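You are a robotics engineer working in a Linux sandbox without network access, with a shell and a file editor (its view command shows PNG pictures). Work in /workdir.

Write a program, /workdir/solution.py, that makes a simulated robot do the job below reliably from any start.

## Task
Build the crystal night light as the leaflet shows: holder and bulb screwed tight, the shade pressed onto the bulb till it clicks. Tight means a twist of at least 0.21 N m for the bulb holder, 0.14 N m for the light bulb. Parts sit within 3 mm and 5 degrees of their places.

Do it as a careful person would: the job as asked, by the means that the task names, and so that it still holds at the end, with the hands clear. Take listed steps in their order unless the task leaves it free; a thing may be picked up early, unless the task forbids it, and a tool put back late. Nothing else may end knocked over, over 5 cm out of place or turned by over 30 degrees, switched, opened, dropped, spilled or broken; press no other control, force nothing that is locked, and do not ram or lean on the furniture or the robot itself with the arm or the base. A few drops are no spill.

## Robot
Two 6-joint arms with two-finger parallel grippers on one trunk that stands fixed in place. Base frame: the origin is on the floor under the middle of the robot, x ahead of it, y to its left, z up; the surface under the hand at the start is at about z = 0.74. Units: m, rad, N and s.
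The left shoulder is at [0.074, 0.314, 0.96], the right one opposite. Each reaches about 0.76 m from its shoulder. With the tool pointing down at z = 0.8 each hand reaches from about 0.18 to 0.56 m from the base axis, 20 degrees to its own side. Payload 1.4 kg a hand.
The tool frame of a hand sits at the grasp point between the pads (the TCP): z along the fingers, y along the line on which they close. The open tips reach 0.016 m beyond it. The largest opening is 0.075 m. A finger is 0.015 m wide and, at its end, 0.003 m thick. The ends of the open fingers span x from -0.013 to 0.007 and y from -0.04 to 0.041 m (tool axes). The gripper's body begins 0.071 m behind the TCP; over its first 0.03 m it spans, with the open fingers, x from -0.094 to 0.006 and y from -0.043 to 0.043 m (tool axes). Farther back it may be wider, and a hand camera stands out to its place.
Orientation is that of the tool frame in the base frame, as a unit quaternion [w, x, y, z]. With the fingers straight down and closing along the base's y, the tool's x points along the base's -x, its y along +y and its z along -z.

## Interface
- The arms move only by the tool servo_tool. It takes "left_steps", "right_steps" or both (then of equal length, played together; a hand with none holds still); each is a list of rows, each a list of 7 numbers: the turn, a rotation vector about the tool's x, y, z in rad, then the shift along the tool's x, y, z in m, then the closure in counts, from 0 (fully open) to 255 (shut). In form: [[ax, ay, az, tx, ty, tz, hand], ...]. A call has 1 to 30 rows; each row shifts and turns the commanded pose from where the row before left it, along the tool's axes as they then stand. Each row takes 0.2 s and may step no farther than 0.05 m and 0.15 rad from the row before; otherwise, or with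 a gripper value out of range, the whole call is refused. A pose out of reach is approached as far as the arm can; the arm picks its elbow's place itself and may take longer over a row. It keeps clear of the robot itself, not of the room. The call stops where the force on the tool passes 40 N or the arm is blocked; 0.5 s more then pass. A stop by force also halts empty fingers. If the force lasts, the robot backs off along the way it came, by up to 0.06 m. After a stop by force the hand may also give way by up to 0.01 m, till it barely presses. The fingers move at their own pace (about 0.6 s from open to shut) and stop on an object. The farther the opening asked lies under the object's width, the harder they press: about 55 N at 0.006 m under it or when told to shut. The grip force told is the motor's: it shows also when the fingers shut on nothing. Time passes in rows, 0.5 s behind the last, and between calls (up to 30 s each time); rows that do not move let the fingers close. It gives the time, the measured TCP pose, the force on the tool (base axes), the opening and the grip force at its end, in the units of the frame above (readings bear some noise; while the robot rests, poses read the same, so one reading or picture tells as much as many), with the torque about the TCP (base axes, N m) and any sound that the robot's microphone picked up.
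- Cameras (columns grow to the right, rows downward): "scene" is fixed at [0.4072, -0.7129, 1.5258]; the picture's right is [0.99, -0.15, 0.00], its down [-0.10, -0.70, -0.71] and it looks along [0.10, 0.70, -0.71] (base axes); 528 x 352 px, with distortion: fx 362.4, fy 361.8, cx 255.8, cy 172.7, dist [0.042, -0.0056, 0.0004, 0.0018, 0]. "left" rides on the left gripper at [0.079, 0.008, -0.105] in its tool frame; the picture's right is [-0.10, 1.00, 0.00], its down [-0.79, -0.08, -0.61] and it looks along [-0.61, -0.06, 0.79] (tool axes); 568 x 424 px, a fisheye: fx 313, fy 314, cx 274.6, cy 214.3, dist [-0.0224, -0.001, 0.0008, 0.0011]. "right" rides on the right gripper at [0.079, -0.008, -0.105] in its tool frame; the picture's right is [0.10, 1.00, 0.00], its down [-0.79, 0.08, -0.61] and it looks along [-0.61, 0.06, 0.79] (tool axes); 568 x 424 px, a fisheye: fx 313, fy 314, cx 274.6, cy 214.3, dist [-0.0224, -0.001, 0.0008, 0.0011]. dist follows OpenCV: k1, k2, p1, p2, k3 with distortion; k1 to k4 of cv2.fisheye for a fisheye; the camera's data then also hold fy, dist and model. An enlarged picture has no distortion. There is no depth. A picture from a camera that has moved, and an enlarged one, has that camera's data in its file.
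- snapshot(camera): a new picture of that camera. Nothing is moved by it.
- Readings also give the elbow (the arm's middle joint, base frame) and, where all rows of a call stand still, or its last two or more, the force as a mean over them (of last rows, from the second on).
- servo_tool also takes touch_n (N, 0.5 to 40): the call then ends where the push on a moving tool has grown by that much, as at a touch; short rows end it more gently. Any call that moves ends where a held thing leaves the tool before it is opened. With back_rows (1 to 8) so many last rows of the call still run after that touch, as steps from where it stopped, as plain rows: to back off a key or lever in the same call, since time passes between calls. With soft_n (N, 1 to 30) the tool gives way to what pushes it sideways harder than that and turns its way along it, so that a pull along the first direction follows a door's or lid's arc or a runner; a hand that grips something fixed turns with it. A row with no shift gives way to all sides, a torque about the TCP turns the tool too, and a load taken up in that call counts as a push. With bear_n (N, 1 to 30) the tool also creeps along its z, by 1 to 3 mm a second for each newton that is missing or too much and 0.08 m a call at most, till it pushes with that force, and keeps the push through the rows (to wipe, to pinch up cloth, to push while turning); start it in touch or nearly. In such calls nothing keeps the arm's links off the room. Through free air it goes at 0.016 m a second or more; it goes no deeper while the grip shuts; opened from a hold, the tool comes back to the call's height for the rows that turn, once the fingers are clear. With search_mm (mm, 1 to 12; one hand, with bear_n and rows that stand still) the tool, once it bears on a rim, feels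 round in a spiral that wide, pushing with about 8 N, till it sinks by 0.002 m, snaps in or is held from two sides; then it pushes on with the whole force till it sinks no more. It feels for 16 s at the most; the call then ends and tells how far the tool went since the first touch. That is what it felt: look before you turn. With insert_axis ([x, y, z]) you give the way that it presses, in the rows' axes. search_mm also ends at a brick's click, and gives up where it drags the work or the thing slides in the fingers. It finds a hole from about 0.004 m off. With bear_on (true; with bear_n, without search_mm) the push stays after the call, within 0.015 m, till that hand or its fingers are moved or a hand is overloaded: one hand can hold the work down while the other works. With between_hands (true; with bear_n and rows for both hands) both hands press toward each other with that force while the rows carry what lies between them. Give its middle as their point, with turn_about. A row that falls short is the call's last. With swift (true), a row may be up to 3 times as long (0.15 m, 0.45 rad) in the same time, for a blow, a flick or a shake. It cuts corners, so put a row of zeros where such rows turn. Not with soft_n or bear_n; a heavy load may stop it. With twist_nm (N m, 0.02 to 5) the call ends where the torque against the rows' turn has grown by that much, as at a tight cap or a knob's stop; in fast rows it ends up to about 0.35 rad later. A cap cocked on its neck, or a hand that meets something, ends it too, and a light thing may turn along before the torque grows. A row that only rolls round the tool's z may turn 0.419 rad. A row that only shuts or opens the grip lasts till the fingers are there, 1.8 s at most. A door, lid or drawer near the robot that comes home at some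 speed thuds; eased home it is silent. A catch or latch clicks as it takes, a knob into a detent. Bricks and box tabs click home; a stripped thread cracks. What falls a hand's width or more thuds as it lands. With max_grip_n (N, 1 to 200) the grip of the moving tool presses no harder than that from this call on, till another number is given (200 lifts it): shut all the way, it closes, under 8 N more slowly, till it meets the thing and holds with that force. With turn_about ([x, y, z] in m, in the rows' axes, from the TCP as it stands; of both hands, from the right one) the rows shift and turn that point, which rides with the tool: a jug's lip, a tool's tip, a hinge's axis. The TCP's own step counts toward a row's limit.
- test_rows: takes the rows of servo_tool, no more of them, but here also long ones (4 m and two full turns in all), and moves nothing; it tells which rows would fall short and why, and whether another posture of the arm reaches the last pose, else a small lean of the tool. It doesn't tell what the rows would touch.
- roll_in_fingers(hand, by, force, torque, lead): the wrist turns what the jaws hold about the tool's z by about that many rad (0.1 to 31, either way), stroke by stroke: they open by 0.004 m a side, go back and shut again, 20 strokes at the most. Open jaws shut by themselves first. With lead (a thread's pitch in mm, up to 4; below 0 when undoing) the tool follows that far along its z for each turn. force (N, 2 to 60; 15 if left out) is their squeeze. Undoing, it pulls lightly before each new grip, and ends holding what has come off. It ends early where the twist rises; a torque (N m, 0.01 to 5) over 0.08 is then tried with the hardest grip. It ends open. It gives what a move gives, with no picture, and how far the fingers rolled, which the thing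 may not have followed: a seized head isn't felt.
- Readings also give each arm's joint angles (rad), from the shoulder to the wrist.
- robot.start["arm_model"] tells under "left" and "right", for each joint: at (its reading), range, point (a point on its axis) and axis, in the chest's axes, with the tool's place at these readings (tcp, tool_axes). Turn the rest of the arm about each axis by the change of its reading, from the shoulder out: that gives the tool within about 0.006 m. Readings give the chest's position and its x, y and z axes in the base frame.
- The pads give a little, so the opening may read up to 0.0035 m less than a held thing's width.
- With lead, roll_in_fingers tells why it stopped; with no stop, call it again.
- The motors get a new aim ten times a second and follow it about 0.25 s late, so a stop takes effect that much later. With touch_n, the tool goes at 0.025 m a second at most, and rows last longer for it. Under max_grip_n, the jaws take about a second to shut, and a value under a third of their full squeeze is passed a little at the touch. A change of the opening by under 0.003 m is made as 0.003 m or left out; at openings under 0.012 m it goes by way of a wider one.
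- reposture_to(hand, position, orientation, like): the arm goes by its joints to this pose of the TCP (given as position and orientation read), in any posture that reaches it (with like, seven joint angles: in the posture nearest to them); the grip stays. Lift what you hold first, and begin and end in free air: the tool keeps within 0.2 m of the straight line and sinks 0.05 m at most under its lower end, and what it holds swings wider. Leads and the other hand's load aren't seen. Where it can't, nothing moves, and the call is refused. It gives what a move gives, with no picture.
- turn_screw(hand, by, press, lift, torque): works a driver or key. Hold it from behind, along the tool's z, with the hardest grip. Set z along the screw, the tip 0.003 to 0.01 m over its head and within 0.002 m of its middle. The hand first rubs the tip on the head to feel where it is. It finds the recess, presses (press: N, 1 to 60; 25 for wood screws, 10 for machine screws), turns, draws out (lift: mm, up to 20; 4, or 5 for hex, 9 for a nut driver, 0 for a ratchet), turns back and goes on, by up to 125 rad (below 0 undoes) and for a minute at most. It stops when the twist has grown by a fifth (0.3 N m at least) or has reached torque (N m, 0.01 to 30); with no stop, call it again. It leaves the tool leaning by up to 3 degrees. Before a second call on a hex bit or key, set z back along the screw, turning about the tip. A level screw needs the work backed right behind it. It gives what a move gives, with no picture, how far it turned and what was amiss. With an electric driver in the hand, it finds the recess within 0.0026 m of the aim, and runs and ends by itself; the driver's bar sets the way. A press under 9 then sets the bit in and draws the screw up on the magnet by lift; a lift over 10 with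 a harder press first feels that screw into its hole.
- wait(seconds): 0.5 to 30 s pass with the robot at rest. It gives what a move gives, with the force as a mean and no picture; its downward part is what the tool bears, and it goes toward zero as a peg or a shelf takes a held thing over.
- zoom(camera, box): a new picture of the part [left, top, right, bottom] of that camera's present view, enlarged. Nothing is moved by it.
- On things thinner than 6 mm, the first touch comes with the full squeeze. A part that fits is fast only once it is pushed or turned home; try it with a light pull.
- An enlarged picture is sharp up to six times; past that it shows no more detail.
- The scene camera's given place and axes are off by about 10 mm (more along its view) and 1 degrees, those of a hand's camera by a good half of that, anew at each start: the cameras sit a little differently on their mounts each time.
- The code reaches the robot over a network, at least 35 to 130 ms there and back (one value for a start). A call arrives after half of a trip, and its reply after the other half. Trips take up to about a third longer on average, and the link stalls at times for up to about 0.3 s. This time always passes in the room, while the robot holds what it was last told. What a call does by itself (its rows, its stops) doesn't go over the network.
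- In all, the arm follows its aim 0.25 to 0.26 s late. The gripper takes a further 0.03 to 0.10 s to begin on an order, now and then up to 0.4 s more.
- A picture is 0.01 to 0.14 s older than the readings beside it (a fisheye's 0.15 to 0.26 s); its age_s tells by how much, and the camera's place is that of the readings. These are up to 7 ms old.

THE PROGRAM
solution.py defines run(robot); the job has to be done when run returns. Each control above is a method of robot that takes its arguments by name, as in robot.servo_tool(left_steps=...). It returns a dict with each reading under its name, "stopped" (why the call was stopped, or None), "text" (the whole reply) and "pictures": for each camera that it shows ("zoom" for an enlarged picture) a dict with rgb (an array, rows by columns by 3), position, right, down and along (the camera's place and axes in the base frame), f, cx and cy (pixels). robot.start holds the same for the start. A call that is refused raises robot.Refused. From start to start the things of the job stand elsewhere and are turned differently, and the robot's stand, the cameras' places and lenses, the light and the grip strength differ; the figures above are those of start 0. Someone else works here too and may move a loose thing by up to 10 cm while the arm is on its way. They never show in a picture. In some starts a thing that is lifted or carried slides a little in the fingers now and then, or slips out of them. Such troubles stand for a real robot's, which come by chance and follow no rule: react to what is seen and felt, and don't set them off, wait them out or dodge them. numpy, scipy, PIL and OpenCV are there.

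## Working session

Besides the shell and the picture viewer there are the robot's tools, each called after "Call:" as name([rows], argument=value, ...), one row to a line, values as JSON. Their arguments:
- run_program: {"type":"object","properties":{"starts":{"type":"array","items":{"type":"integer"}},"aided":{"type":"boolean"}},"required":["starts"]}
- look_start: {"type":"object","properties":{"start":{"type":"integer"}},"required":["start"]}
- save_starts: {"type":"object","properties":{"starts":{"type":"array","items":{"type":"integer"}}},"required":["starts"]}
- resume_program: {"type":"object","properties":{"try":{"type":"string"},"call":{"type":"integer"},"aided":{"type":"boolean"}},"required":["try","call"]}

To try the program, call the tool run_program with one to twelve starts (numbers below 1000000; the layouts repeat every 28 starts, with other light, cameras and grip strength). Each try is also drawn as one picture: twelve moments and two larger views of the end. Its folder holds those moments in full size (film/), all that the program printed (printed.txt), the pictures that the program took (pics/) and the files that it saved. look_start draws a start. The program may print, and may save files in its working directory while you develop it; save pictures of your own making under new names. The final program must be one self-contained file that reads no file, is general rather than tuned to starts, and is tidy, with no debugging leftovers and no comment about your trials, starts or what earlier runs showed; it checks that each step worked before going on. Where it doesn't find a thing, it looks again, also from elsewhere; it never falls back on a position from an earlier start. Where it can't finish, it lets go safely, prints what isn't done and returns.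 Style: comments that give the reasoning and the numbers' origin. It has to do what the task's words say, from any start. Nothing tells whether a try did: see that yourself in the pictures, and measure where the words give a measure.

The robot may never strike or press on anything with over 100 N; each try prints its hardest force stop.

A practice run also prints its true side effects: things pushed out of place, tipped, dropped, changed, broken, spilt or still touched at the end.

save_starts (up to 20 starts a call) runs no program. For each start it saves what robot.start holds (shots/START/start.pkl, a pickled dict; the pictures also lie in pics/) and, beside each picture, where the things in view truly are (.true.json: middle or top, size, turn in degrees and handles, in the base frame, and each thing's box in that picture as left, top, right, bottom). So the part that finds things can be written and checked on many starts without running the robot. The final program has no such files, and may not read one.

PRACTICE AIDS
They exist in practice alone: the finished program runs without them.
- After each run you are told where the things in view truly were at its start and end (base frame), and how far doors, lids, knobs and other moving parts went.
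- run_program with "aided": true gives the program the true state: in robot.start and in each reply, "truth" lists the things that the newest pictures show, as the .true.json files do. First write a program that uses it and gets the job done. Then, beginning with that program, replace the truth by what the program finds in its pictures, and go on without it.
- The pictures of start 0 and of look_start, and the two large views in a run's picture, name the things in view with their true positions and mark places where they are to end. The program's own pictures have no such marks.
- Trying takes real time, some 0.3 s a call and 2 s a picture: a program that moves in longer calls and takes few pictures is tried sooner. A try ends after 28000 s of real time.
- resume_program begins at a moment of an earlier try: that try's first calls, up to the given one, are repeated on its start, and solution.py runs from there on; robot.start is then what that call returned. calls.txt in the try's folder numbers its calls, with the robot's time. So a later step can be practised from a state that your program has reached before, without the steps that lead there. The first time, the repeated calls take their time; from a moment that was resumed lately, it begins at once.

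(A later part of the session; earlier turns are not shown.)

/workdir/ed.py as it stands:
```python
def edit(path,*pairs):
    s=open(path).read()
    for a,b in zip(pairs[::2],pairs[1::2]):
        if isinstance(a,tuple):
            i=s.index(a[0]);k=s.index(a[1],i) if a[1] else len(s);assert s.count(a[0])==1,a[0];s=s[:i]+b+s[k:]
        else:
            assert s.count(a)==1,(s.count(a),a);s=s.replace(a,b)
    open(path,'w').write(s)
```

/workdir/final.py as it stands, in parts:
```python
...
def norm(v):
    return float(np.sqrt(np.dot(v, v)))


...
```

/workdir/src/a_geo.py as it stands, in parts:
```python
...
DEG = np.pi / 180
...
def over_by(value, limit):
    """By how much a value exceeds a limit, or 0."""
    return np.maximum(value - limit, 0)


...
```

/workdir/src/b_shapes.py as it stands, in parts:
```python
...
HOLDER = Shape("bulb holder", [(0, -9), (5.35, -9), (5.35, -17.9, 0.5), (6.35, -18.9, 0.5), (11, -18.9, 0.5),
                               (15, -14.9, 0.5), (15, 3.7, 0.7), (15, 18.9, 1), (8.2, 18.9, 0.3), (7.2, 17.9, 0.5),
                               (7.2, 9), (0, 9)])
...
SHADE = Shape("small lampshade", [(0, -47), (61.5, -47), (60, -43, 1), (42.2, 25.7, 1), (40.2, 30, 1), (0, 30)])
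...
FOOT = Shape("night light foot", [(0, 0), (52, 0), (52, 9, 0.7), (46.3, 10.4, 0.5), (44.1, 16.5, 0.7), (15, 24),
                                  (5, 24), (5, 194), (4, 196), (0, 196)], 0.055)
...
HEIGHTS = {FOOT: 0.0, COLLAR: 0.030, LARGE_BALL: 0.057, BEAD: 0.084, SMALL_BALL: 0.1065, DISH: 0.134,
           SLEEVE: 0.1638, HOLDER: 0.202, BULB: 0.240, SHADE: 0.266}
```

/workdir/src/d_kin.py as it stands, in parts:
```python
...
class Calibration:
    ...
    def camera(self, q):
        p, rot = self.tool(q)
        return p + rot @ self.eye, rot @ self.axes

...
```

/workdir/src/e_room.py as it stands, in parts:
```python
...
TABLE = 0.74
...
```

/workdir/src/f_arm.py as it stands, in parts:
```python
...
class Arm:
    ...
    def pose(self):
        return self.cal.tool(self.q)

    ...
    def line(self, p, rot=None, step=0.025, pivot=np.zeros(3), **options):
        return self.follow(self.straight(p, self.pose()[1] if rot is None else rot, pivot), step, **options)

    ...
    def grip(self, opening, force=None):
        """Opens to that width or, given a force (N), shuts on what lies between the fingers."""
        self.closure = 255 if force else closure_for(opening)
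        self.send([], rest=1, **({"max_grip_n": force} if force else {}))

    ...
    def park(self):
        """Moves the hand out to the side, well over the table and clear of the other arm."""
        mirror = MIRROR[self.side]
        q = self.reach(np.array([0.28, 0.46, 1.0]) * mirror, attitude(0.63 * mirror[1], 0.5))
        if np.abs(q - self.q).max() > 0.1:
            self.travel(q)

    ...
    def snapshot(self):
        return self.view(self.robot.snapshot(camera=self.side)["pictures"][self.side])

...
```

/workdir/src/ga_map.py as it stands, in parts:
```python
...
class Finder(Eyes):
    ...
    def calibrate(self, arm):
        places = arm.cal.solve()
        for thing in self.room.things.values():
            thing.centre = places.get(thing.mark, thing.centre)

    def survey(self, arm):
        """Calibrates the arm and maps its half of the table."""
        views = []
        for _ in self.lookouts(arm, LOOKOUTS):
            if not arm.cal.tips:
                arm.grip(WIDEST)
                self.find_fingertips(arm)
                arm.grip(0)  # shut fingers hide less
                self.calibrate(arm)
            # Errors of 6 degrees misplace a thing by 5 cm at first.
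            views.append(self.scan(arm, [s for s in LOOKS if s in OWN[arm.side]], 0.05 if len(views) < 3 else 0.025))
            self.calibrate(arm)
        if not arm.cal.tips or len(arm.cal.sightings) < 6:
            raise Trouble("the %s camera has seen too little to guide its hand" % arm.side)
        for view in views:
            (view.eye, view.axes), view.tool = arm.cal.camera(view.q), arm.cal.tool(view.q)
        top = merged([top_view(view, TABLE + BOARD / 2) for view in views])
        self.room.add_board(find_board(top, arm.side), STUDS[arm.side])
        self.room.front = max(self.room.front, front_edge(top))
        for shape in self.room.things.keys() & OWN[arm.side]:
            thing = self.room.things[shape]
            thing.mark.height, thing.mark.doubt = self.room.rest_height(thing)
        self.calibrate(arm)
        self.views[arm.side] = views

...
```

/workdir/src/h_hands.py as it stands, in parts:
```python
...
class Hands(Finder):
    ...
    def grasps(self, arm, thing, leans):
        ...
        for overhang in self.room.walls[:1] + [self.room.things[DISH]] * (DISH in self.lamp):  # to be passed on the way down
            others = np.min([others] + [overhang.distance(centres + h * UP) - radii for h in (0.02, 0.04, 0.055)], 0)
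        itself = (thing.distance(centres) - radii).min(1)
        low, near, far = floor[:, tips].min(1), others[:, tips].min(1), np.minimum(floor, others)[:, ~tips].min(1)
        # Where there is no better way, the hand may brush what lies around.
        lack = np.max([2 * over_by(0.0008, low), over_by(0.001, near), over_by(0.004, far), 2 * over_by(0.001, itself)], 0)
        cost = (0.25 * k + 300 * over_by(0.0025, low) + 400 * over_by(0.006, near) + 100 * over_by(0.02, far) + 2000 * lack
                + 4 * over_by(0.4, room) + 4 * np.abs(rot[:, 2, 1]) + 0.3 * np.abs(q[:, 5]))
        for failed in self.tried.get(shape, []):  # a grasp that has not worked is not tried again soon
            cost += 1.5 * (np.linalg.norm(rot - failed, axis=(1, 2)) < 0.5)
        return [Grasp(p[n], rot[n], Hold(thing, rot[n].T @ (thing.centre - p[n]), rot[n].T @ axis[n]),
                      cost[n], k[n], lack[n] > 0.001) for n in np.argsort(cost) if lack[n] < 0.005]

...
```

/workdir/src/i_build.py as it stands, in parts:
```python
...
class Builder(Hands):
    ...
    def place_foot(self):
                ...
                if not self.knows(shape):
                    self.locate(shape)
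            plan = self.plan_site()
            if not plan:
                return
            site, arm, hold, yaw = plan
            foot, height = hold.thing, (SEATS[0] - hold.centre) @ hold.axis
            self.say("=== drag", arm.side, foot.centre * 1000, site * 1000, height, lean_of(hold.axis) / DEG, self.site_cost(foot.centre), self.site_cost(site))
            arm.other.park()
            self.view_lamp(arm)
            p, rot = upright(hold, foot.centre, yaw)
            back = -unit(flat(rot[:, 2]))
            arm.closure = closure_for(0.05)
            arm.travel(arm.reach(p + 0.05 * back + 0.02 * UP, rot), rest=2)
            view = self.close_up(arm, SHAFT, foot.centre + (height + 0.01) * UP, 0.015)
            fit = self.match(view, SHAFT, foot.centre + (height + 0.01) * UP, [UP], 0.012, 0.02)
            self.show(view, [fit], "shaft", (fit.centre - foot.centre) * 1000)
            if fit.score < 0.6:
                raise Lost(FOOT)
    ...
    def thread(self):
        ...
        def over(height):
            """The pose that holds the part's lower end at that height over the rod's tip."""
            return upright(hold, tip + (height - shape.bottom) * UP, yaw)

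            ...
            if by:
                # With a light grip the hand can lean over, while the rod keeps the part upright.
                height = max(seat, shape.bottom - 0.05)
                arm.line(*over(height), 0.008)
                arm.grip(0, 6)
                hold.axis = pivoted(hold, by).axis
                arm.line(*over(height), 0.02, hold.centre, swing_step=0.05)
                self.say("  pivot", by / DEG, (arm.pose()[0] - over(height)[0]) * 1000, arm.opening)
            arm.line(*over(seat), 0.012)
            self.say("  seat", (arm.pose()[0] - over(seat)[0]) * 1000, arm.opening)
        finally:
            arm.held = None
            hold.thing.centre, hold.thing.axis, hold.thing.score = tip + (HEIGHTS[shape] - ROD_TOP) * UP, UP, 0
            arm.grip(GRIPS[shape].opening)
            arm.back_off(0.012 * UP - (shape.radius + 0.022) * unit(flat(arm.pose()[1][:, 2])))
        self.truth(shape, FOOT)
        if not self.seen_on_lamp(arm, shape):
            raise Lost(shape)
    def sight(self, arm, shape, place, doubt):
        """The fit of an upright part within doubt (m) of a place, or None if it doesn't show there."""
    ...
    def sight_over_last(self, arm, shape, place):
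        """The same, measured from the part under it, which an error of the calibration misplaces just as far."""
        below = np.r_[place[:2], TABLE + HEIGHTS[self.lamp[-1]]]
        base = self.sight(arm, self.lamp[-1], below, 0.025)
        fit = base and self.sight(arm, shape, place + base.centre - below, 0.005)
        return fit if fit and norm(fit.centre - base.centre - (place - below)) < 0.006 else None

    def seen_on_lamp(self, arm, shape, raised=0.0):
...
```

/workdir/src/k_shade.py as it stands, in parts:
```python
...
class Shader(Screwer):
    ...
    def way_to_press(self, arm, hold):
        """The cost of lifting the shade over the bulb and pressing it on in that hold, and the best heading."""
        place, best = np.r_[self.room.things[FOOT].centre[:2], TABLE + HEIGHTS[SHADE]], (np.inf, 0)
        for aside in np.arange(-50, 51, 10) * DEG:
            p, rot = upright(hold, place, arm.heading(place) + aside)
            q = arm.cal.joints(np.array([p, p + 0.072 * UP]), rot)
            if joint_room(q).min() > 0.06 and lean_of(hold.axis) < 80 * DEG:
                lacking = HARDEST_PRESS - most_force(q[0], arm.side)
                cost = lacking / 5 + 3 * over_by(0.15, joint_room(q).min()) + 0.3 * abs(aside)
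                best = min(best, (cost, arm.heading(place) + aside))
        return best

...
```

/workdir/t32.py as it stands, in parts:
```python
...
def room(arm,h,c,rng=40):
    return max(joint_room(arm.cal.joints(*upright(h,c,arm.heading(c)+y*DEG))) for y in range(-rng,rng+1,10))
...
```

```bash
cd /workdir && sed -n 185,216p src/ga_map.py; cat t92.py; cat dev.py; cat src/f_arm.py | sed -n 1,411p
```

```text
        return all(t.distance(sight).min() > 0 for t in things + self.room.walls)

    def confirm(self, arm, rough, least, doubt):
        """Enlarges what may be a part.  If it fits with more than that score, and its size in the picture puts
        it within doubt (m) of the table, the part is taken to be there; gives that fit, or None."""
        shape, things = rough.shape, self.room.things
        view = arm.zoom(rough.centre, 1.3 * shape.size + 0.006)
        fit = self.study(view, shape, rough.centre, 0.005 + 0.15 * shape.size, 15)
        thing = Thing(shape, fit.centre, UP if shape is FOOT else fit.axis, fit.score)
        thing.mark = Mark(*self.room.rest_height(thing))
        self.show(view, [fit], "new", fit.centre * 1000, angle(fit.axis, UP) / DEG, (fit.centre[2] - thing.mark.height) * 1000, rough.score, least)
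        if fit.score < least or abs(fit.centre[2] - thing.mark.height) > doubt:
            return None
        if shape in things:
            arm.cal.forget(things[shape].mark)
        things[shape] = thing
        arm.cal.note(view, fit, thing.mark)
        if shape is FOOT:
            self.shift_lamp(fit.centre)
        return fit

    def scan(self, arm, shapes, doubt):
        """Takes a picture and looks in it for those parts in turn, each within doubt (m) of its place if it has one."""
        view, height = arm.snapshot(), TABLE + 0.02
        top = top_view(view, height)
        taken = [t for s, t in self.placed().items() if s not in shapes and not (s in self.lamp and FOOT in shapes)]
        for shape in shapes:
            known = self.room.things[shape] if self.knows(shape) else None
            wide, shown, near, others = 0.008 + 0.45 * shape.size, 0.4 if shape is FOOT and self.lamp[1:] else 0.7, [], []
            for place in blobs(shape, blanked(top, view, height, taken)):
                if norm(place - view.eye) < 0.55 and self.in_the_open(place + 0.015 * UP, view.eye, taken):
                    (near if known and norm(flat(known.centre - place)) < doubt + shape.radius / 2 else others).append(place)
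from dev import *
j=offline('056_start78/state8');T=j.room.things;arm=j.right;b=T[BULB];b.axis=leaning(84*DEG,np.arctan2(b.axis[1],b.axis[0]));print(b.centre,b.axis)
G=j.grasps(arm,b,ANY_LEAN);seen=set()
for g in G:
    if g.kind[0] in seen: continue
    seen.add(g.kind[0]);eye=arm.cal.camera(arm.cal.joints(g.p,g.rot))[0];s=np.linspace(0,1,12)[:,None]
    d=j.room.walls[0].distance(eye+s*(b.centre-eye))
    print(g.kind[0],'%.2f'%g.cost,eye,'%.1f'%(over_by(b.shape.radius*s[:,0],d).max()*1000),end=' | ')
import pickle,glob,os,time,sys,traceback
for f in sorted(glob.glob('/workdir/src/[a-w]*_*.py')): exec(open(f).read())
np.set_printoptions(precision=2,suppress=True,linewidth=170)
def draw(v,fits,text='',size=None,crop=None):
    im=np.clip(v.rgb,0,255).astype(np.uint8).copy()
    for f,col in zip(fits,[(255,0,0),(0,255,0),(0,255,255),(255,0,255)]*9):
        _,_,w,u,n=v.lines(f.shape,f.centre,f.axis,5/v.scale(f.centre))
        for p in u:
            if np.abs(p).max()<5000: cv2.circle(im,tuple(int(x) for x in np.round(p*16)),8,col,-1,cv2.LINE_AA,4)
    if crop:
        f=fits[0];c=v.project(f.centre);r=f.shape.reach*v.scale(f.centre)*crop
        k=(size or 400)/2/r;im=cv2.warpAffine(im,np.float32([[k,0,k*(r-c[0])],[0,k,k*(r-c[1])]]),(size or 400,)*2,flags=cv2.INTER_CUBIC)
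    elif size: im=cv2.resize(im,(size,int(size*im.shape[0]/im.shape[1])),interpolation=cv2.INTER_AREA)
    for i,t in enumerate(text.split('\n')): cv2.putText(im,t,(3,12+13*i),0,.42,(255,255,0),1,cv2.LINE_AA)
    return im
def sheet(ims,out,cols):
    h=max(i.shape[0] for i in ims);w=max(i.shape[1] for i in ims);M=np.zeros((h*((len(ims)+cols-1)//cols),w*cols,3),np.uint8)
    for k,i in enumerate(ims): M[k//cols*h:k//cols*h+i.shape[0],k%cols*w:k%cols*w+i.shape[1]]=i
    cv2.imwrite('/workdir/v/'+out,M[...,::-1])
SH={s.name:s for s in [COLLAR,LARGE_BALL,BEAD,SMALL_BALL,DISH,SLEEVE,HOLDER,BULB,FOOT,SHADE]}
def axes_all(tilts,step=20):
    return [leaning(t*DEG,a) for t in tilts for a in np.arange(0,2*np.pi,2*np.pi/max(1,int(360*np.sin(t*DEG)/step)))]
def load(run):
    out=[];f=open(f'/workdir/runs/{run}/data.pkl','rb')
    while True:
        try: out.append(pickle.load(f))
        except Exception: return out
def mkview(e):
    n,tag,png,d,fits=e
    pic=dict(rgb=cv2.imdecode(png,1),f=d['f'][0],fy=d['f'][1],cx=d['c'][0],cy=d['c'][1])
    if d['k'] is not None: pic.update(model='fisheye',dist=d['k'])
    v=View(pic,d['eye'],d['axes']);v.q,v.tool,v.opening=d['q'],d['tool'],d['opening'];v.screens=[Thing(SH[a],b,c) for a,b,c in d.get('screens',[])];return v
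SH['rod']=ROD
class FakeRobot:
    def __init__(s,n=19): s.start=pickle.load(open(f'/workdir/shots/{n}/start.pkl','rb'))
def offline(path,n=19):
    j=Job(FakeRobot(n));robot=j.robot
    class U(pickle.Unpickler):
        def persistent_load(u,k): return robot if k=='robot' else SH.get(k)
        def find_class(u,m,k): return globals()[k] if k in globals() and 'numpy' not in m else super().find_class(m,k)
    j.__dict__.update(U(open('/workdir/runs/'+path+'.pkl','rb')).load())
    j.say=lambda *w:print(*w)
    return j
# ----------------------------------------------------------------------------------------------
# An arm with its gripper and camera
# ----------------------------------------------------------------------------------------------
class Trouble(Exception):
    """A step did not work; the caller may try again another way."""


class NoWay(Trouble):
    """The hand can't get to a pose."""


class Lost(Trouble):
    """A thing is not where it was believed to be."""

    def __init__(self, shape):
        super().__init__("the %s is not where it was" % shape.name)
        self.shape = shape


class Grip:
    """How a part is taken: where on its axis (m), how wide it is there, how hard (N), at which leans
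    of the fingers against its axis it can go on the lamp, and its tilt when it lies (degrees)."""

    def __init__(self, place, width, force, leans, either_end=False, lying=0):
        self.place, self.width, self.force, self.either_end = place, width, force, either_end
        self.leans, self.lying = np.array(leans) * DEG, lying * DEG
        self.opening = min(WIDEST, width + 0.014)


WIDEST = 0.075
CLEAR_SIGHT = leaning(17 * DEG, np.pi)  # the middle of the camera's view past its fingers (tool axes)
GRIPS = {
    COLLAR: Grip(0.0, 0.034, 14, (20, 70)),
    LARGE_BALL: Grip(0.0, 0.046, 14, (20, 80), True),
    BEAD: Grip(0.001, 0.024, 12, (20, 80), True),
    SMALL_BALL: Grip(0.0, 0.037, 12, (20, 90), True),
    DISH: Grip(0.004, 0.022, 14, (35, 65)),  # held more steeply, it would hide the rod from the camera
    SLEEVE: Grip(0.004, 0.022, 12, (20, 110), True, lying=90),
    HOLDER: Grip(0.003, 0.030, 15, (25, 100), lying=90),
    BULB: Grip(0.0142, 0.0418, 12, (25, 100), lying=72),
    SHADE: Grip(0.040, 0.0145, 30, (30, 70)),
}


class Hold:
    """A thing in the fingers, with its centre and axis in tool axes."""

    def __init__(self, thing, centre, axis):
        self.thing, self.centre, self.axis = thing, centre, axis

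    def end(self):
        """The middle of the thing's lower end."""
        return self.centre + self.thing.shape.bottom * self.axis


def lean_of(axis):
    """Angle between a part's axis (tool axes) and the fingers, positive away from the camera."""
    return np.arctan2(-axis[..., 0], -axis[..., 2])


def hold_at(thing, lean, place, seat):
    """The hold at that lean in which the point at that place on the thing's axis lies at seat (tool axes)."""
    axis = attitude(0, lean).T @ UP
    return Hold(thing, seat - place * axis, axis)


def pivoted(hold, by):
    return Hold(hold.thing, hold.centre, turn([0, by, 0]) @ hold.axis)


def upright(hold, centre, yaw):
    """Tool pose with that heading that holds the part upright at centre."""
    rot = attitude(yaw, lean_of(hold.axis))
    rot = swing(rot @ hold.axis, UP) @ rot
    return centre - rot @ hold.centre, rot


def closure_for(opening):
    return int(np.clip(round(255 * (1 - opening / WIDEST)), 0, 255))


class Arm:
    def __init__(self, robot, side, room):
        self.robot, self.side, self.room = robot, side, room
        self.q, self.heard = np.delete(robot.start[side + "_joint angles"], 2), ""
        self.read(robot.start)
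        self.command = self.q.copy()
        self.closure, self.held, self.other = 0, None, None
        picture = robot.start["pictures"][side]
        p, rot, _ = forward(self.q, side)
        axes = nearest_rotation(np.c_[picture["right"], picture["down"], picture["along"]])
        self.cal = Calibration(side, rot.T @ (picture["position"] - p), rot.T @ axes)
        self.lens = View(picture)

    def read(self, reply):
        self.reply = reply
        reading = np.delete(reply[self.side + "_joint angles"], 2)  # the third reading is a dummy
        self.slack = np.clip(reading - self.q, -PLAY, PLAY)
        self.q = reading - self.slack
        self.opening = reply[self.side + "_gripper_width"]
        self.heard += str(reply.get("heard") or "")

    def pose(self):
        return self.cal.tool(self.q)

    def heading(self, point):
        """The direction from the arm's first joint to a point."""
        return float(np.arctan2(point[1] - 0.3 * MIRROR[self.side][1], point[0] - 0.06))

    def span(self, points):
        """Distance of points from the first joint's axis."""
        return np.hypot(points[..., 0] - 0.06, points[..., 1] - 0.3 * MIRROR[self.side][1])

    def lever(self, point):
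        """Level distance of a point from the shoulder joint's axis."""
        return self.span(point) - 0.02

    def reach(self, p, rot, room=0.04):
        q = self.cal.joints(p, rot)
        if np.any(joint_room(q) < room):
            raise NoWay("a pose is out of the %s arm's reach" % self.side)
        return q

    # ---- moving ----
    def rows(self, commands):
        """The servo rows that lead from each joint command to the next."""
        p, rot, _ = forward(commands, self.side)
        return [[*map(float, rotvec(rot[i].T @ rot[i + 1])), *map(float, rot[i].T @ (p[i + 1] - p[i])), self.closure]
                for i in range(len(p) - 1)]

    def allows(self, stops):
        """Whether the robot, which keeps clear of itself by its own rules, would go through those joint waypoints."""
        leads = [b + np.sign(b - a) * friction_lag(b) for a, b in zip([self.q] + stops, stops)]
        path = [np.linspace(a, b, 24 // len(stops) + 1)[1:] for a, b in zip([self.command] + leads, leads)]
        rows = self.rows([self.command, *chain(*path)])
        return "fall short" not in self.robot.test_rows(**{self.side + "_steps": rows})["text"]

    def send(self, commands, rest=1, pause=0, may_stop=False, **options):
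        """Plays joint commands as servo rows, with still rows before and after; tells whether all ran."""
        commands = [self.command] * (1 + pause) + list(commands)
        commands += commands[-1:] * rest
        rows = self.rows(commands)
        for i in range(0, len(rows), 30):  # a call takes 30 rows
            reply = self.robot.servo_tool(**{self.side + "_steps": rows[i:i + 30]}, **options)
            self.read(reply)
            self.other.read(reply)
            self.command = commands[min(i + 30, len(rows))]
            short = re.search(r"row (\d+): .*short by (\S+) m and (\S+) rad", reply["text"])
            if reply["stopped"]:  # this sets the commands of both arms to where they stand
                self.command, self.other.command = self.q.copy(), self.other.q.copy()
            elif short:  # a row out of reach is the last, and the command stays about that far before its end
                n, lag = i + int(short[1]), 2 * friction_lag(self.q)
                row = rows[n - 1]
                share = min(1, max(float(short[2]) / (norm(row[3:6]) + 0.001), float(short[3]) / (norm(row[:3]) + 0.01)))
                self.command = self.q + np.clip(commands[n] + share * (commands[n - 1] - commands[n]) - self.q, -lag, lag)
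            cut = reply["stopped"] or any("out of reach" in key for key in reply)
            self.feel_load(reply["stopped"] or "")
            if reply["stopped"] and not may_stop:
                raise Trouble("the %s arm was stopped: %s" % (self.side, reply["stopped"]))
            if cut:
                return False
        return True

    def feel_load(self, stopped):
        """Raises Lost if the thing is no longer between the fingers (whose pads give 3.5 mm)."""
        if self.held and (self.opening < GRIPS[self.held.thing.shape].width - 0.006 or "left the tool" in stopped):
            thing = self.unload()
            thing.centre[2] = TABLE + thing.shape.reach
            raise Lost(thing.shape)

    def unload(self):
        """Notes that the thing in the hand stays where it is now."""
        hold, (p, rot) = self.held, self.pose()
        hold.thing.centre, hold.thing.axis, self.held = p + rot @ hold.centre, rot @ hold.axis, None
        return hold.thing

    def held_up(self):
        """Whether the hand bears on something; in free air the upward force reads under 5 N."""
        return self.reply[self.side + "_contact_force"][2] > 7

    def relax(self):
        """Takes the command back to where the arm stands, so that it no longer pushes."""
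        self.send(list(np.linspace(self.command, self.q, 10)[1:]), may_stop=True)

    def follow(self, path, step=0.04, swing_step=0.14, rest=1, **options):
        """Takes the joints along a path.  Each command leads its joint by the friction's lag."""
        at, lead, commands = self.q, self.command - self.q, [self.command]
        for q in path:
            move, lag = q - at, friction_lag(q)
            way = np.sign(move)
            sliding = (lead * way > 0.6 * lag) & (lead * way < 1.6 * lag + 0.004) & (np.abs(move) < 0.03)
            moves = np.abs(move) > 0.0015
            lead = np.where(moves & ~sliding, way * lag, lead)
            at = np.where(moves, q, at)
            commands.append(at + lead)
        fine = np.concatenate([np.linspace(a, b, 41)[1:] for a, b in zip(commands, commands[1:])])
        fine = np.r_[[self.command], fine]
        p, rot, _ = forward(fine, self.side)
        turned = np.linalg.norm(np.diff(rot, axis=0), axis=(1, 2)) / np.sqrt(2)
        moves = np.abs(np.diff(fine, axis=0))
        shares = np.c_[np.linalg.norm(np.diff(p, axis=0), axis=1) / step, turned / swing_step, moves / JOINT_STEP,
                       moves[:, 2] * (fine[1:, 2] < STRAIGHT_ELBOW) / STRAIGHT_ELBOW_STEP]
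        rows = np.r_[0, np.cumsum(shares.max(1) + 1e-9)]
        marks = np.linspace(0, rows[-1], int(np.ceil(rows[-1])) + 1)[1:]
        return self.send(list(np.array([np.interp(marks, rows, j) for j in fine.T]).T), rest, **options)

    def straight(self, p, rot, pivot=np.zeros(3)):
        """Joint path on which the point pivot (tool axes) goes straight to its place at that pose."""
        p0, rot0 = self.pose()
        a, b, spin = p0 + rot0 @ pivot, p + rot @ pivot, rotvec(rot @ rot0.T)
        share = np.linspace(0, 1, 2 + int(max(norm(b - a) / 0.012, norm(spin) / 0.08)))[1:]
        rots = np.array([turn(s * spin) @ rot0 for s in share])
        return self.reach(a + share[:, None] * (b - a) - rots @ pivot, rots, 0.0)

    def line(self, p, rot=None, step=0.025, pivot=np.zeros(3), **options):
        return self.follow(self.straight(p, self.pose()[1] if rot is None else rot, pivot), step, **options)

    def back_off(self, shift, step=0.025):
        """Shifts the hand straight by that much, or by as much of it as is in reach."""
        p, rot = self.pose()
        share = np.linspace(0, 1, 9)[1:, None]
        path = self.cal.joints(p + share * shift, rot)
        path = path[np.logical_and.accumulate(joint_room(path) > 0.01)]
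        if len(path):
            self.follow(path, step, rest=2)

    def settle(self, p, rot, point=np.zeros(3), level=0.0008, height=0.0012, tilt=0.025, tries=8):
        """Nudges the hand till its point (tool axes) is that near its place at the pose, or is a
        millimetre over something that it has come down on.

        A joint that moves at all moves by jumps, so each nudge uses the joints that do least harm.
        """
        def miss(q):
            now, axes = self.cal.tool(q)
            return np.r_[(p + rot @ point - now - axes @ point) / [level, level, height], rotvec(rot @ axes.T) / tilt]

        def worst(e):
            return max(norm(e[:2]), abs(e[2]), norm(e[3:]))

        for _ in range(tries):
            if self.held_up() and miss(self.q)[2] < 0:
                self.relax()
                p = p + (0.001 - height * miss(self.q)[2]) * UP
            e = miss(self.q)
            if worst(e) < 1:
                break
            jac = np.array([e - miss(self.q + 1e-3 * d) for d in np.eye(6)]).T / 1e-3
            lead, lag = self.command - self.q, friction_lag(self.q)
            options = []
            for bits in range(1, 64):
                used = (bits >> np.arange(6)) % 2
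                move = np.linalg.lstsq(jac * used, e, rcond=1e-6)[0] * used
                rest = e - jac @ move
                doubt = jac * used * JUMP * np.where(move * lead > 0, 1, 1.4)
                options.append((worst(rest) > 0.6, rest @ rest + np.sum(doubt ** 2), bits, move))
            move = min(options)[3]
            way = np.sign(move)
            goal = np.where(way, self.q + move + way * np.maximum(lead * way + 0.0005, 0.8 * lag), self.command)
            if not self.send(list(np.linspace(self.command, goal, 3 + int(np.abs(move).max() / 0.03))[1:])):
                break

    def poise(self, p, rot, point, height, level):
        """Settles the hand's point that far over its place at the pose, on the arc on which it will sink."""
        q = self.reach(p, rot, 0.0)
        q[1] -= height / self.lever(p + rot @ point)
        self.settle(*self.cal.tool(q), point, level, 0.003, 0.03)

    def sink(self, p, rot, point):
        """Lowers the hand's point to its height at the pose; gives how far from its place it ends.

        The lamp's top is level with the shoulder, so that joint alone takes the hand straight down
        there.  The others, whose jumps would throw it aside, are eased off till friction holds them.
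        """
        def miss():
            now, axes = self.pose()
            return now + axes @ point - p - rot @ point

        lag = friction_lag(self.q)
        command = self.q + 0.5 * (self.command - self.q) - 0.2 * lag * self.slack / PLAY
        for _ in range(3):
            if miss()[2] < 0.002 or norm(miss()[:2]) > 0.005:
                break
            command[1] = max(self.command[1], self.q[1] + lag[1]) + miss()[2] / self.lever(p + rot @ point)
            eased = np.r_[command[0], self.command[1], command[2:]]
            self.send(list(np.linspace(eased, command, 2 + int((command[1] - eased[1]) / 0.012))))
        return miss()

    def grip(self, opening, force=None):
        """Opens to that width or, given a force (N), shuts on what lies between the fingers."""
        self.closure = 255 if force else closure_for(opening)
        self.send([], rest=1, **({"max_grip_n": force} if force else {}))

    # ---- keeping clear ----
    def spheres(self, q, opening=None, load=True):
        """Centres and radii of the spheres that cover the hand, its load, wrist and forearm."""
        p, rot, joints = forward(q + self.cal.x[:6], self.side)
        hand = hand_spheres(self.opening if opening is None else opening)
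        if self.held and load:
            hold, shape = self.held, self.held.thing.shape
            e = np.array(across(hold.axis))
            for radius, lo, hi, _ in np.array(SOLIDS[shape]) * 1e-3:
                size = min(radius, (hi - lo) / 2)
                ring = np.r_[e, -e, (e + e[::-1] * [[1], [-1]]) * 0.707, -(e + e[::-1] * [[1], [-1]]) * 0.707]
                for z in (lo + size, hi - size):
                    hand = np.r_[hand, np.c_[hold.centre + z * hold.axis + ring * (radius - size), [size] * 8]]
        centres = p[..., None, :] + np.einsum("...ij,nj->...ni", rot, hand[:, :3])
        share = np.array([0, 0.25, 0.5, 0.75])[:, None]
        links = np.concatenate([joints[..., 4:5, :], joints[..., 3:4, :] * (1 - share) + joints[..., 2:3, :] * share], -2)
        return np.concatenate([centres, links], -2) + self.cal.shift, np.r_[hand[:, 3], [0.04] * 5]

    def clearance(self, q, opening=None, skip=(), load=True):
        centres, radii = self.spheres(q, opening, load)
        skip = list(skip) + ([self.held.thing.shape] if self.held else [])
        d = np.minimum(self.room.floor_distance(centres), self.room.distance(centres, skip))
        theirs, sizes = self.other.spheres(self.other.q)
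        big = sizes > 0.012
        d = np.minimum(d, (np.linalg.norm(centres[..., None, :] - theirs[big], axis=-1) - sizes[big] - 0.015).min(-1))
        return (d - radii).min(-1)

    def route(self, goal, margin=0.03):
        """Joint waypoints to the goal that keep the margin, but for a cone round each end."""
        ends = np.array([self.q, goal])
        spare, (places, rots) = self.clearance(ends), self.cal.tool(ends)

        def shortfall(stops):
            q = np.concatenate([np.linspace(a, b, 3 + int(np.abs(b - a).max() / 0.06)) for a, b in zip(stops, stops[1:])])
            away = np.linalg.norm(self.cal.tool(q)[0][:, None] - places, axis=2)
            return float(np.max(np.minimum(margin, (spare - 0.004 + 0.15 * away).min(1)) - self.clearance(q)))

        def raised(k):
            """The end itself, and poses over it that are in reach, leaning more where they must."""
            found = [[]]
            for height in (places[k][2] + 0.05, 0.9, 1.0, 1.08):
                for tip in (0.0, 0.3, 0.6):
                    q = self.cal.joints(np.r_[places[k][:2], height], rots[k] @ turn([0, -tip, 0]))
                    if height > places[k][2] + 0.02 and joint_room(q) > 0.05:
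                        found.append([q])
                        break
            return found

        yaw = -ends[:, 0].mean() * MIRROR[self.side][1]
        ahead = np.array([0.06, 0.3 * MIRROR[self.side][1], 0]) + 0.33 * leaning(np.pi / 2, yaw)
        between = [[]] + [[self.cal.joints(ahead + z * UP, attitude(yaw, 0.7))] for z in (1.02, 1.12)]
        ways = [[self.q] + a + m + b + [goal] for a in raised(0) for b in raised(1) for m in between]
        ways.sort(key=lambda w: np.abs(np.diff(w, axis=0) * [2, 2, 2, 1, 1, 0.5]).max(1).sum() + 0.1 * len(w))

        def passable():
            """The ways that keep the margin, shortest first, and then those that keep much of it."""
            narrow = []
            for way in ways:
                short = shortfall(way)
                if short <= 0:
                    yield way
                elif short < 0.6 * margin:
                    narrow.append((short, way))
            yield from (way for _, way in sorted(narrow, key=lambda pair: pair[0]))

        for way in islice(passable(), 6):
            if self.allows(way[1:]):
                return way[1:]
        raise NoWay("the %s arm has no clear way" % self.side)

    def travel(self, goal, step=0.04, rest=1):
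        stops = self.route(goal)
        for q in stops:
            if not self.follow([q], step, rest=rest if q is stops[-1] else 0):
                raise NoWay("the %s arm fell short on its way" % self.side)
        # The command can't be read back.  A miss that friction doesn't explain means it is elsewhere.
        miss, lag = self.q - goal, friction_lag(goal)
        self.command = self.command + miss - np.clip(miss, -lag, lag)

    def park(self):
        """Moves the hand out to the side, well over the table and clear of the other arm."""
        mirror = MIRROR[self.side]
        q = self.reach(np.array([0.28, 0.46, 1.0]) * mirror, attitude(0.63 * mirror[1], 0.5))
        if np.abs(q - self.q).max() > 0.1:
            self.travel(q)

    # ---- seeing ----
    def view(self, picture):
        q = self.cal.readings(picture) - self.slack
        view = View(picture, *self.cal.camera(q))
        view.q, view.opening = q, self.opening
        view.tool = self.cal.tool(q)
        return view

    def snapshot(self):
        return self.view(self.robot.snapshot(camera=self.side)["pictures"][self.side])

    def aim(self, points):
        """Where points lie in the camera's whole picture as the arm now stands."""
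        self.lens.eye, self.lens.axes = self.cal.camera(self.q)
        return self.lens.project(points)

    def sees(self, point, within=0.35):
        """Whether a point is near and in the part of the picture that the hand leaves free."""
        p, rot = self.pose()
        sight = rot.T @ (point - p) - self.cal.eye
        return norm(sight) < within and angle(sight, CLEAR_SIGHT) < 22 * DEG

    def zoom(self, centre, radius):
        """An enlarged picture of the ball of that radius round the centre."""
        u = self.aim(centre)
        half = np.clip(radius * self.lens.scale(centre), 48, 200)  # 48 px is six times enlarged
        if np.any(np.abs(u - self.lens.size / 2) > self.lens.size / 2 + half / 2):
            raise Trouble("out of the camera's view")
        u = np.clip(u, half, self.lens.size - half)
        box = [int(x) for x in np.r_[np.round(u) - int(half), np.round(u) + int(half)]]
        return self.view(self.robot.zoom(camera=self.side, box=box)["pictures"]["zoom"])
```

```bash
cd /workdir && cp -r src old/src_ctx16a && cat > p1.py <<'EOF'
from ed import edit
edit('src/k_shade.py','''        place, best = np.r_[self.room.things[FOOT].centre[:2], TABLE + HEIGHTS[SHADE]], (np.inf, 0)
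        for aside in np.arange(-50, 51, 10) * DEG:
''','''        things, best = self.room.things, (np.inf, 0)
        # The calibration may put the lamp's top a centimetre higher than it is, and reach is scarce up there.
        height = max(TABLE + HEIGHTS[SHADE], things[HOLDER].centre[2] + HEIGHTS[SHADE] - HEIGHTS[HOLDER])
        place = np.r_[things[FOOT].centre[:2], height]
        for aside in np.arange(-50, 51, 5) * DEG:
''')
edit('src/ga_map.py','''            arm.other.park()
            arm.closure = 255
''','''            arm.other.park()
''','''        arm.other.park()
        arm.closure = 255
        if next''','''        arm.other.park()
        if next''','''        view, height = arm.snapshot(), TABLE + 0.02
''','''        if arm.closure != 255:
            arm.grip(0)  # shut fingers hide less
        view, height = arm.snapshot(), TABLE + 0.02
''','''                arm.grip(0)  # shut fingers hide less
                self.calibrate(arm)''','''                self.calibrate(arm)''')
edit('src/i_build.py','''            arm.line(*over(seat), 0.012)
''','''            if arm.pose()[0][2] - over(seat)[0][2] > 0.025:
                arm.line(*over(seat + 0.018), 0.012, rest=0)
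            arm.line(*over(seat), 0.004)  # it may meet its seat early, and should not strike it
''','''        below = np.r_[place[:2], TABLE + HEIGHTS[self.lamp[-1]]]
        base = self.sight(arm, self.lamp[-1], below, 0.025)
        fit = base and self.sight(arm, shape, place + base.centre - below, 0.005)
        return fit if fit and norm(fit.centre - base.centre - (place - below)) < 0.006 else None
''','''        for under in self.lamp[:-4:-1]:  # a wide part hides the one right under it
            below = np.r_[place[:2], TABLE + HEIGHTS[under]]
            base = self.sight(arm, under, below, 0.025)
            if base:
                fit = self.sight(arm, shape, place + base.centre - below, 0.005)
                return fit if fit and norm(fit.centre - base.centre - (place - below)) < 0.006 else None
        return None
''','''        """The same, measured from the part under it, which''','''        """The same, measured from a part under it, which''')
EOF
PYTHONPATH=. python3 p1.py; grep -n "def find_fingertips" -A22 src/g_eyes.py; grep -n "def camera" -A8 src/d_kin.py; cat src/j_screw.py
```

```text
29:    def find_fingertips(self, arm):
30-        """Tells the calibration in which directions the camera sees the ends of its own fingers."""
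31-        found = []
32-        for sign in (-1, 1):
33-            corner = Fingertip.CORNER + [0, sign * arm.opening / 2, 0]
34-            p, rot = arm.pose()
35-            view = arm.zoom(p + rot @ (corner - [0.005, 0, 0.008]), 0.032)
36-            (p, rot), view.tool = view.tool, None
37-            fit = self.match(view, Fingertip(rot, sign), p + rot @ corner, [UP], 0.022, 1e-4)
38-            self.show(view, [fit], "tip", rot.T @ (fit.centre - p - rot @ corner) * 1000)
39-            if fit.score < 0.8:
40-                return
41-            found.append((corner, unit(fit.centre - view.eye) @ view.axes))
42-        arm.cal.tips += found
43-
44-    def placed(self):
45-        """The things whose places are known, those in a hand included."""
46-        things = {shape: thing for shape, thing in self.room.things.items() if thing.score > 0}
47-        for arm in (self.left, self.right):
48-            if arm.held:
49-                (p, rot), shape = arm.pose(), arm.held.thing.shape
50-                things[shape] = Thing(shape, p + rot @ arm.held.centre, rot @ arm.held.axis)
51-        return things
130:    def camera(self, q):
131-        p, rot = self.tool(q)
132-        return p + rot @ self.eye, rot @ self.axes
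133-
134-    def readings(self, picture):
135-        """The joint readings behind a picture; its camera pose has more digits than they do."""
136-        rot = nearest_rotation(np.c_[picture["right"], picture["down"], picture["along"]]) @ self.mount_axes.T
137-        return inverse(picture["position"] - rot @ self.mount_place, rot, self.side, np.inf)
138-
# ----------------------------------------------------------------------------------------------
# Screwing in the holder and the bulb
# ----------------------------------------------------------------------------------------------
class Thread:
    """A part that screws on: what it goes onto, how far over its final place it stands when only
    set on (m), its pitch (m), the gap as the camera reads it (m) at which it may be about to come
    home, and the grip (N) and the twist (N m) that tighten it."""

    def __init__(self, onto, travel, pitch, near, force, twist):
        self.onto, self.travel, self.pitch, self.near, self.force, self.twist = onto, travel, pitch, near, force, twist


# The twists are the task's 0.21 and 0.14 N m with a margin for the joints' friction, which may
# make up 0.15 N m of the reading.  The pads pass on about 0.4 times the grip times the width.
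THREADS = {HOLDER: Thread(SLEEVE, 0.006, 0.0015, 0.0002, 60, 0.42), BULB: Thread(HOLDER, 0.008, 0.003, 0.0026, 30, 0.32)}
DISH_RIM = -0.0046  # its height over the dish's middle


class Screwer(Builder):
    def __init__(self, robot):
        super().__init__(robot)
        self.steadying = False

    def steady(self):
        """The left hand takes hold of the dish's rim, since the whole lamp spins at 0.13 N m."""
        arm, dish, seat, options = self.left, self.room.things[DISH], np.array([-0.003, 0, 0.008]), []
        for lean, aside in product((80, 84), range(-55, -14, 5)):
            hold = hold_at(dish, lean * DEG, DISH_RIM, seat)
            yaw = arm.heading(dish.centre) + aside * DEG
            p, rot = upright(hold, dish.centre, yaw)
            back = -unit(flat(rot[:, 2]))
            q = arm.cal.joints(p + np.outer([0, 0.03, 0.055], back), rot)
            if joint_room(q).min() > 0.05:
                # The flatter it lies and the farther round to the left, the more room the right hand has to turn.
                gap = arm.clearance(q, WIDEST, self.lamp).min()
                cost = (100 * over_by(0.025, gap) + 3 * over_by(0.25, joint_room(q).min())
                        + 3 * over_by(0.5, q[:, 4].min()) + (aside + 55) / 60 + (84 - lean) / 5)
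                options.append((cost, hold, yaw, back))
        if not options:
            raise Trouble("the left hand can't reach the dish")
        _, hold, yaw, back = min(options, key=lambda option: option[0])
        arm.closure = closure_for(WIDEST)
        arm.travel(arm.reach(*upright(hold, dish.centre + 0.055 * back, yaw)), rest=2)
        self.steadying = True
        for away, doubt in ((0.03, 0.014), (0.012, 0.004)):
            self.measure(arm, dish, doubt, 0.4)
            arm.line(*upright(hold, dish.centre + away * back, yaw), 0.012)
            arm.settle(*upright(hold, dish.centre + away * back, yaw), seat, 0.0015, 0.003, 0.04, 4)
        arm.line(*upright(hold, dish.centre, yaw), 0.008)
        arm.settle(*upright(hold, dish.centre, yaw), seat, 0.0012, 0.002, 0.04, 4)
        self.say("steady", (arm.pose()[0] - upright(hold, dish.centre, yaw)[0]) * 1000, (yaw - arm.heading(dish.centre)) / DEG)
        arm.grip(0, 25)
        self.say("steadied", arm.opening)
        self.truth(DISH, FOOT)
        if abs(arm.opening - 2 * DISH.radius + 0.001) > 0.004:
            raise Trouble("the dish is not squarely between the fingers")

    def release_lamp(self):
        if self.steadying:
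            arm, self.steadying = self.left, False
            arm.relax()
            arm.grip(WIDEST)
            arm.back_off(-0.05 * unit(flat(arm.pose()[1][:, 2])), 0.015)

    def sweep(self, hold, centre):
        """The headings between which the right hand can turn a part there, from the left to the right."""
        arm, shape = self.right, hold.thing.shape
        yaws = arm.heading(centre) + np.arange(-65, 66, 5) * DEG
        p, rot = (np.array(a) for a in zip(*[upright(hold, centre, yaw) for yaw in yaws]))
        q = arm.cal.joints(p, rot)
        # With its fifth joint nearly straight the wrist has to whip round, and the hand strays.
        ok = (joint_room(q) > 0.07) & (np.abs(q[:, 4] - np.pi / 2) < 1.1)
        ok[ok] = arm.clearance(q[ok], GRIPS[shape].width + 0.018, self.lamp + [shape], load=False) > 0.003
        runs = np.split(np.arange(len(yaws)), np.flatnonzero(~ok))
        run = max((r[ok[r]] for r in runs), key=len)
        return (yaws[run[-1]], yaws[run[0]]) if len(run) else (0, 0)

    def first_turn(self, hold):
        """The cost of setting a part on its thread in that hold, and the headings for its first turn."""
        shape = hold.thing.shape
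        place = np.r_[self.room.things[FOOT].centre[:2], TABLE + HEIGHTS[shape] + THREADS[shape].travel]
        (first, last), (high, low) = (self.sweep(hold, place + h * UP) for h in (0, 0.024))
        first = min(first, high, self.right.heading(place) + 35 * DEG)
        last = max(last, first - 70 * DEG)
        if first - last < 30 * DEG or first < low or not 15 * DEG < lean_of(hold.axis) < 108 * DEG:
            return np.inf, 0, 0
        return 2 * (70 * DEG - first + last) + 0.7 * abs(lean_of(hold.axis) - 55 * DEG), first, last

    def set_on(self):
        """Sets the part in the right hand onto its thread and gives it a first turn."""
        arm, hold = self.right, self.right.held
        shape = hold.thing.shape
        thread, below = THREADS[shape], self.room.things[THREADS[shape].onto]
        rise = HEIGHTS[shape] + thread.travel - HEIGHTS[thread.onto]
        cost, first, last = self.first_turn(hold)
        self.say("set_on", lean_of(hold.axis) / DEG, first / DEG, last / DEG)
        if not np.isfinite(cost):
            raise Trouble("the %s sits badly in the fingers" % shape.name)

        def over(height, yaw=first):
            return upright(hold, below.centre + (rise + height) * UP, yaw)

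        # The thread begins 7 mm below the rim; a part that stands on the rim holds the hand back.
        arm.travel(arm.reach(*over(0.024)), rest=2)
        for height, doubt, level in ((0.012, 0.014, 0.0015), (0.009, 0.003, 0.0008)):
            self.check_hold(arm, 0.004)
            self.measure(arm, below, doubt, 0.4)
            if doubt > 0.01:
                arm.line(*over(0.021), 0.012)
            arm.poise(*over(0.007), hold.end(), height, level)
        miss = arm.sink(*over(-0.001), hold.end())
        self.say("  on", miss * 1000)
        self.truth(shape, FOOT)
        if norm(miss[:2]) > 0.009 or miss[2] > 0.0055 or self.check_hold(arm, 0.003) > 0.004:
            arm.back_off(0.022 * UP, 0.012)
            raise Trouble("the %s has not gone onto its thread" % shape.name)
        try:
            arm.line(*over(-0.003, last), 0.03, hold.centre, swing_step=0.1)
            self.say("  turned", (arm.pose()[0] - over(0, last)[0]) * 1000)
        finally:
            hold.thing.score = 0
            if arm.held:
                self.let_go(arm)
                arm.back_off(0.03 * UP)
        self.truth(shape, FOOT)
        if not self.seen_on_lamp(arm, shape, thread.travel):
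            raise Lost(shape)

    def screw(self, thing):
        """Turns a part that sits on its thread, stroke by stroke, till it is home and tight."""
        arm, shape, grip, thread = self.right, thing.shape, GRIPS[thing.shape], THREADS[thing.shape]
        below, options = self.room.things[thread.onto], []
        for lean in np.arange(25, 66, 5) * DEG:
            hold = hold_at(thing, lean, grip.place, np.array([0, 0, 0.007]))
            first, last = self.sweep(hold, thing.centre)
            above = arm.cal.joints(*upright(hold, thing.centre + 0.035 * UP, (first + last) / 2))
            if first - last > 35 * DEG and joint_room(above) > 0.05:
                options.append((first - last - 0.5 * lean, first, last, hold))
        if not options:
            raise Trouble("the right hand can't reach the %s" % shape.name)
        _, first, last, hold = max(options, key=lambda option: option[0])
        middle, opening = (first + last) / 2, closure_for(grip.width + 0.018)

        def allowed(end):
            """That end of the stroke, or a nearer one if the robot finds its arms too close together there."""
            for end in np.linspace(end, middle, 8)[:5]:
                if arm.allows([arm.reach(*upright(hold, thing.centre, yaw), 0.0) for yaw in np.linspace(middle, end, 4)]):
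                    break
            return end

        def swing_to(yaw, height=0.0, rest=1):
            arm.closure = opening
            arm.line(*upright(hold, thing.centre + height * UP, yaw), 0.04, hold.centre, pause=1, rest=rest)

        def stroke(start, end, force, pace, twist):
            """Swings back with open fingers, grips and turns; gives how far it came, if the twist stopped it."""
            swing_to(start)
            arm.closure = 255  # shut in the same call, so that the twist counts from the empty hand's
            sink = thread.pitch * (start - end) / (2 * np.pi) + 0.001
            arm.line(*upright(hold, thing.centre - sink * UP, end), 0.04, hold.centre, swing_step=pace,
                     pause=1, rest=0, max_grip_n=force, may_stop=True, twist_nm=twist)
            rot = arm.pose()[1]
            turned = start - np.arctan2(-rot[1, 0], -rot[0, 0])
            self.say("  stroke", twist, turned / DEG, (arm.pose()[0] + rot @ hold.centre - thing.centre) * 1000, arm.opening, arm.reply["right_torque"][2], rotvec(arm.cal.tool(arm.command)[1] @ rot.T)[2], arm.reply["left_torque"][2], arm.reply.get("heard"))
            self.truth(shape, FOOT)
            if arm.opening < grip.width - 0.006:
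                raise Lost(FOOT)
            return turned if "torque" in (arm.reply["stopped"] or "") else None

        def gap():
            """Looks at the part and the one below it; gives how far it still has to go down."""
            swing_to(middle, rest=2)
            self.measure(arm, below, 0.005, 0.3)
            self.measure(arm, thing, 0.005, 0.45)
            self.say("  gap", (thing.centre[2] - below.centre[2] - HEIGHTS[shape] + HEIGHTS[thread.onto]) * 1000)
            return thing.centre[2] - below.centre[2] - HEIGHTS[shape] + HEIGHTS[thread.onto]

        arm.closure = opening
        arm.travel(arm.reach(*upright(hold, thing.centre + 0.03 * UP, middle)), rest=2)
        self.measure(arm, thing, 0.025, 0.45)  # the two arms' calibrations differ by up to 2 cm
        swing_to(middle, 0.03)
        first, last = allowed(first), allowed(last)
        self.say("screw", lean_of(hold.axis) / DEG, (first - middle) / DEG, (last - middle) / DEG)
        try:
            # Quick strokes with a light grip run it down.  They can't stop short, so they end before it is home.
            advance, left, idle = thread.pitch * (first - last) / (2 * np.pi), gap() - thread.near, 0
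            while left > 0.5 * advance and idle < 2:
                strokes = min(int(left / advance + 0.5), 5)
                stopped = any(stroke(first, last, grip.force, 0.14, 0.22) is not None for _ in range(strokes))
                before, left = left, gap() - thread.near
                idle += stopped or before - left < 0.5 * strokes * advance
            if left > 0.002:
                raise Trouble("the %s doesn't go down its thread" % shape.name)
            # Slow, hard strokes tighten it.  Once it is tight, a stroke only winds up the soft wrist,
            # by less than 20 degrees; two such in a row rule out a stop by the joints' friction.
            firm, reach = 0, min(0.45, first - middle, middle - last)
            for _ in range(24):
                turned = stroke(middle + reach, middle - reach, thread.force, 0.04, thread.twist)
                firm = firm + 1 if turned is not None and turned < 20 * DEG else 0
                if firm == 2:
                    return
            raise Trouble("the %s doesn't get tight" % shape.name)
        finally:
            arm.relax()
            arm.grip(grip.width + 0.018)
            arm.back_off(0.03 * UP, 0.015)

    def screw_in(self, shape):
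        """Puts the holder or the bulb on and screws it tight."""
        if not self.knows(FOOT):
            self.locate(FOOT)
        if shape not in self.lamp and (self.knows(shape) or not self.seen_on_lamp(self.right, shape, THREADS[shape].travel)):
            self.left.park()
            self.fetch(self.right, shape, lambda hold: self.first_turn(hold)[0])
            self.left.park()
            self.set_on()
        self.right.park()
        self.steady()
        self.screw(self.room.things[shape])
        self.release_lamp()
```

```bash
cd /workdir && cat > p2.py <<'EOF'
from ed import edit
edit('src/h_hands.py','''        for failed in self.tried.get(shape, []):''','''        # The camera has to see the thing past the robot's beam, whose top plate ends at x = 0.163, z = 0.865.
        eye = arm.cal.camera(q)[0]
        share = np.clip((0.865 - eye[:, 2]) / (thing.centre[2] - eye[:, 2]), 0, 1)
        cost += 200 * over_by(0.163 + share * shape.reach, eye[:, 0] + share * (thing.centre[0] - eye[:, 0]))
        for failed in self.tried.get(shape, []):''')
EOF
grep -n "def over_by" -A4 src/a_geo.py; grep -n "def tool" -A6 src/d_kin.py; ls runs/056_start22/*.pkl; grep -n "TROUBLE\|=== grasp" runs/056_start22/log.txt | head -40; grep -n "TROUBLE\|=== grasp" runs/056_start78/log.txt | head -40
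```

```text
72:def over_by(value, limit):
73-    """By how much a value exceeds a limit, or 0."""
74-    return np.maximum(value - limit, 0)
75-
76-
123:    def tool(self, q):
124-        p, rot, _ = forward(q + self.x[:6], self.side)
125-        return p + self.shift, rot
126-
127-    def joints(self, p, rot):
128-        return inverse(p - self.shift, rot, self.side) - self.x[:6]
129-
runs/056_start22/data.pkl
runs/056_start22/moves.pkl
runs/056_start22/state0.pkl
runs/056_start22/state1.pkl
runs/056_start22/state2.pkl
runs/056_start22/state3.pkl
runs/056_start22/state4.pkl
runs/056_start22/state5.pkl
runs/056_start22/state6.pkl
runs/056_start22/state7.pkl
runs/056_start22/state8.pkl
runs/056_start22/state9.pkl
49:114 === grasp bronze collar left  0.7247 (40, np.int64(1)) 17.81
82:172 === grasp large crystal ball left  0.5251 (40, np.int64(0)) 40
115:226 === grasp brass bead left  1.634 (70, np.int64(2)) 27.91
136:260 TROUBLE the brass bead has not gone onto the rod
161:290 === grasp small crystal ball left  0.474 (40, np.int64(0)) 40
192:344 === grasp drip dish left shift 0.6344 (0, np.int64(1)) 0
198:352 TROUBLE the drip dish is not where it was
204:367 === grasp drip dish left shift 0.6716 (0, np.int64(1)) 0
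209:378 TROUBLE the drip dish is not where it was
215:392 === grasp drip dish left shift 0.6344 (-10, np.int64(2)) 10
229:437 === grasp drip dish left  0.6342 (40, np.int64(2)) 40
259:479 === grasp candle sleeve left  0.2366 (40, np.int64(0)) 40
289:538 === grasp bulb holder right shift 3.54 (-105, np.int64(1)) 13.43
301:586 === grasp bulb holder right shift 2.478 (-40, np.int64(1)) 49.01
315:636 === grasp bulb holder right  0.1682 (45, np.int64(0)) 45
393:912 === grasp light bulb right shift 2.449 (-90, np.int64(0)) 8.42
405:950 === grasp light bulb right  1.905 (55, np.int64(0)) 17.37
474:1166 === grasp small lampshade right  0.9996 (45, np.int64(2)) 45
52:122 === grasp bronze collar left  0.8191 (40, np.int64(1)) 17.94
83:181 === grasp large crystal ball left  0.5365 (40, np.int64(0)) 40
113:244 === grasp brass bead left  0.8793 (50, np.int64(1)) 8.095
144:304 === grasp small crystal ball left  0.4755 (40, np.int64(0)) 40
179:363 === grasp drip dish left shift 0.6359 (0, np.int64(1)) 0
193:413 === grasp drip dish left  0.6365 (40, np.int64(2)) 40
224:474 === grasp candle sleeve left  0.2906 (40, np.int64(0)) 40
254:526 === grasp bulb holder right shift 4.274 (-110, np.int64(2)) 14.12
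266:566 === grasp bulb holder right  3.004 (60, np.int64(1)) 29.15
347:847 === grasp light bulb right shift 2.205 (-85, np.int64(0)) 5.397
351:851 TROUBLE the light bulb is not where it was
357:866 === grasp light bulb right shift 2.874 (-95, np.int64(0)) 14.28
363:873 TROUBLE the light bulb is not where it was
369:888 === grasp light bulb right shift 2.361 (-105, np.int64(1)) 27.31
375:896 TROUBLE the light bulb is not where it was
381:910 === grasp light bulb right shift 4.356 (-95, np.int64(0)) 14.4
387:918 TROUBLE the light bulb is not where it was
394:933 === grasp light bulb right shift 3.878 (-105, np.int64(1)) 26.97
400:943 TROUBLE the light bulb is not where it was
406:958 === grasp light bulb right shift 5.861 (-95, np.int64(0)) 14.35
412:965 TROUBLE the light bulb is not where it was
418:980 === grasp light bulb right shift 5.306 (-105, np.int64(1)) 27.38
424:989 TROUBLE the light bulb is not where it was
```

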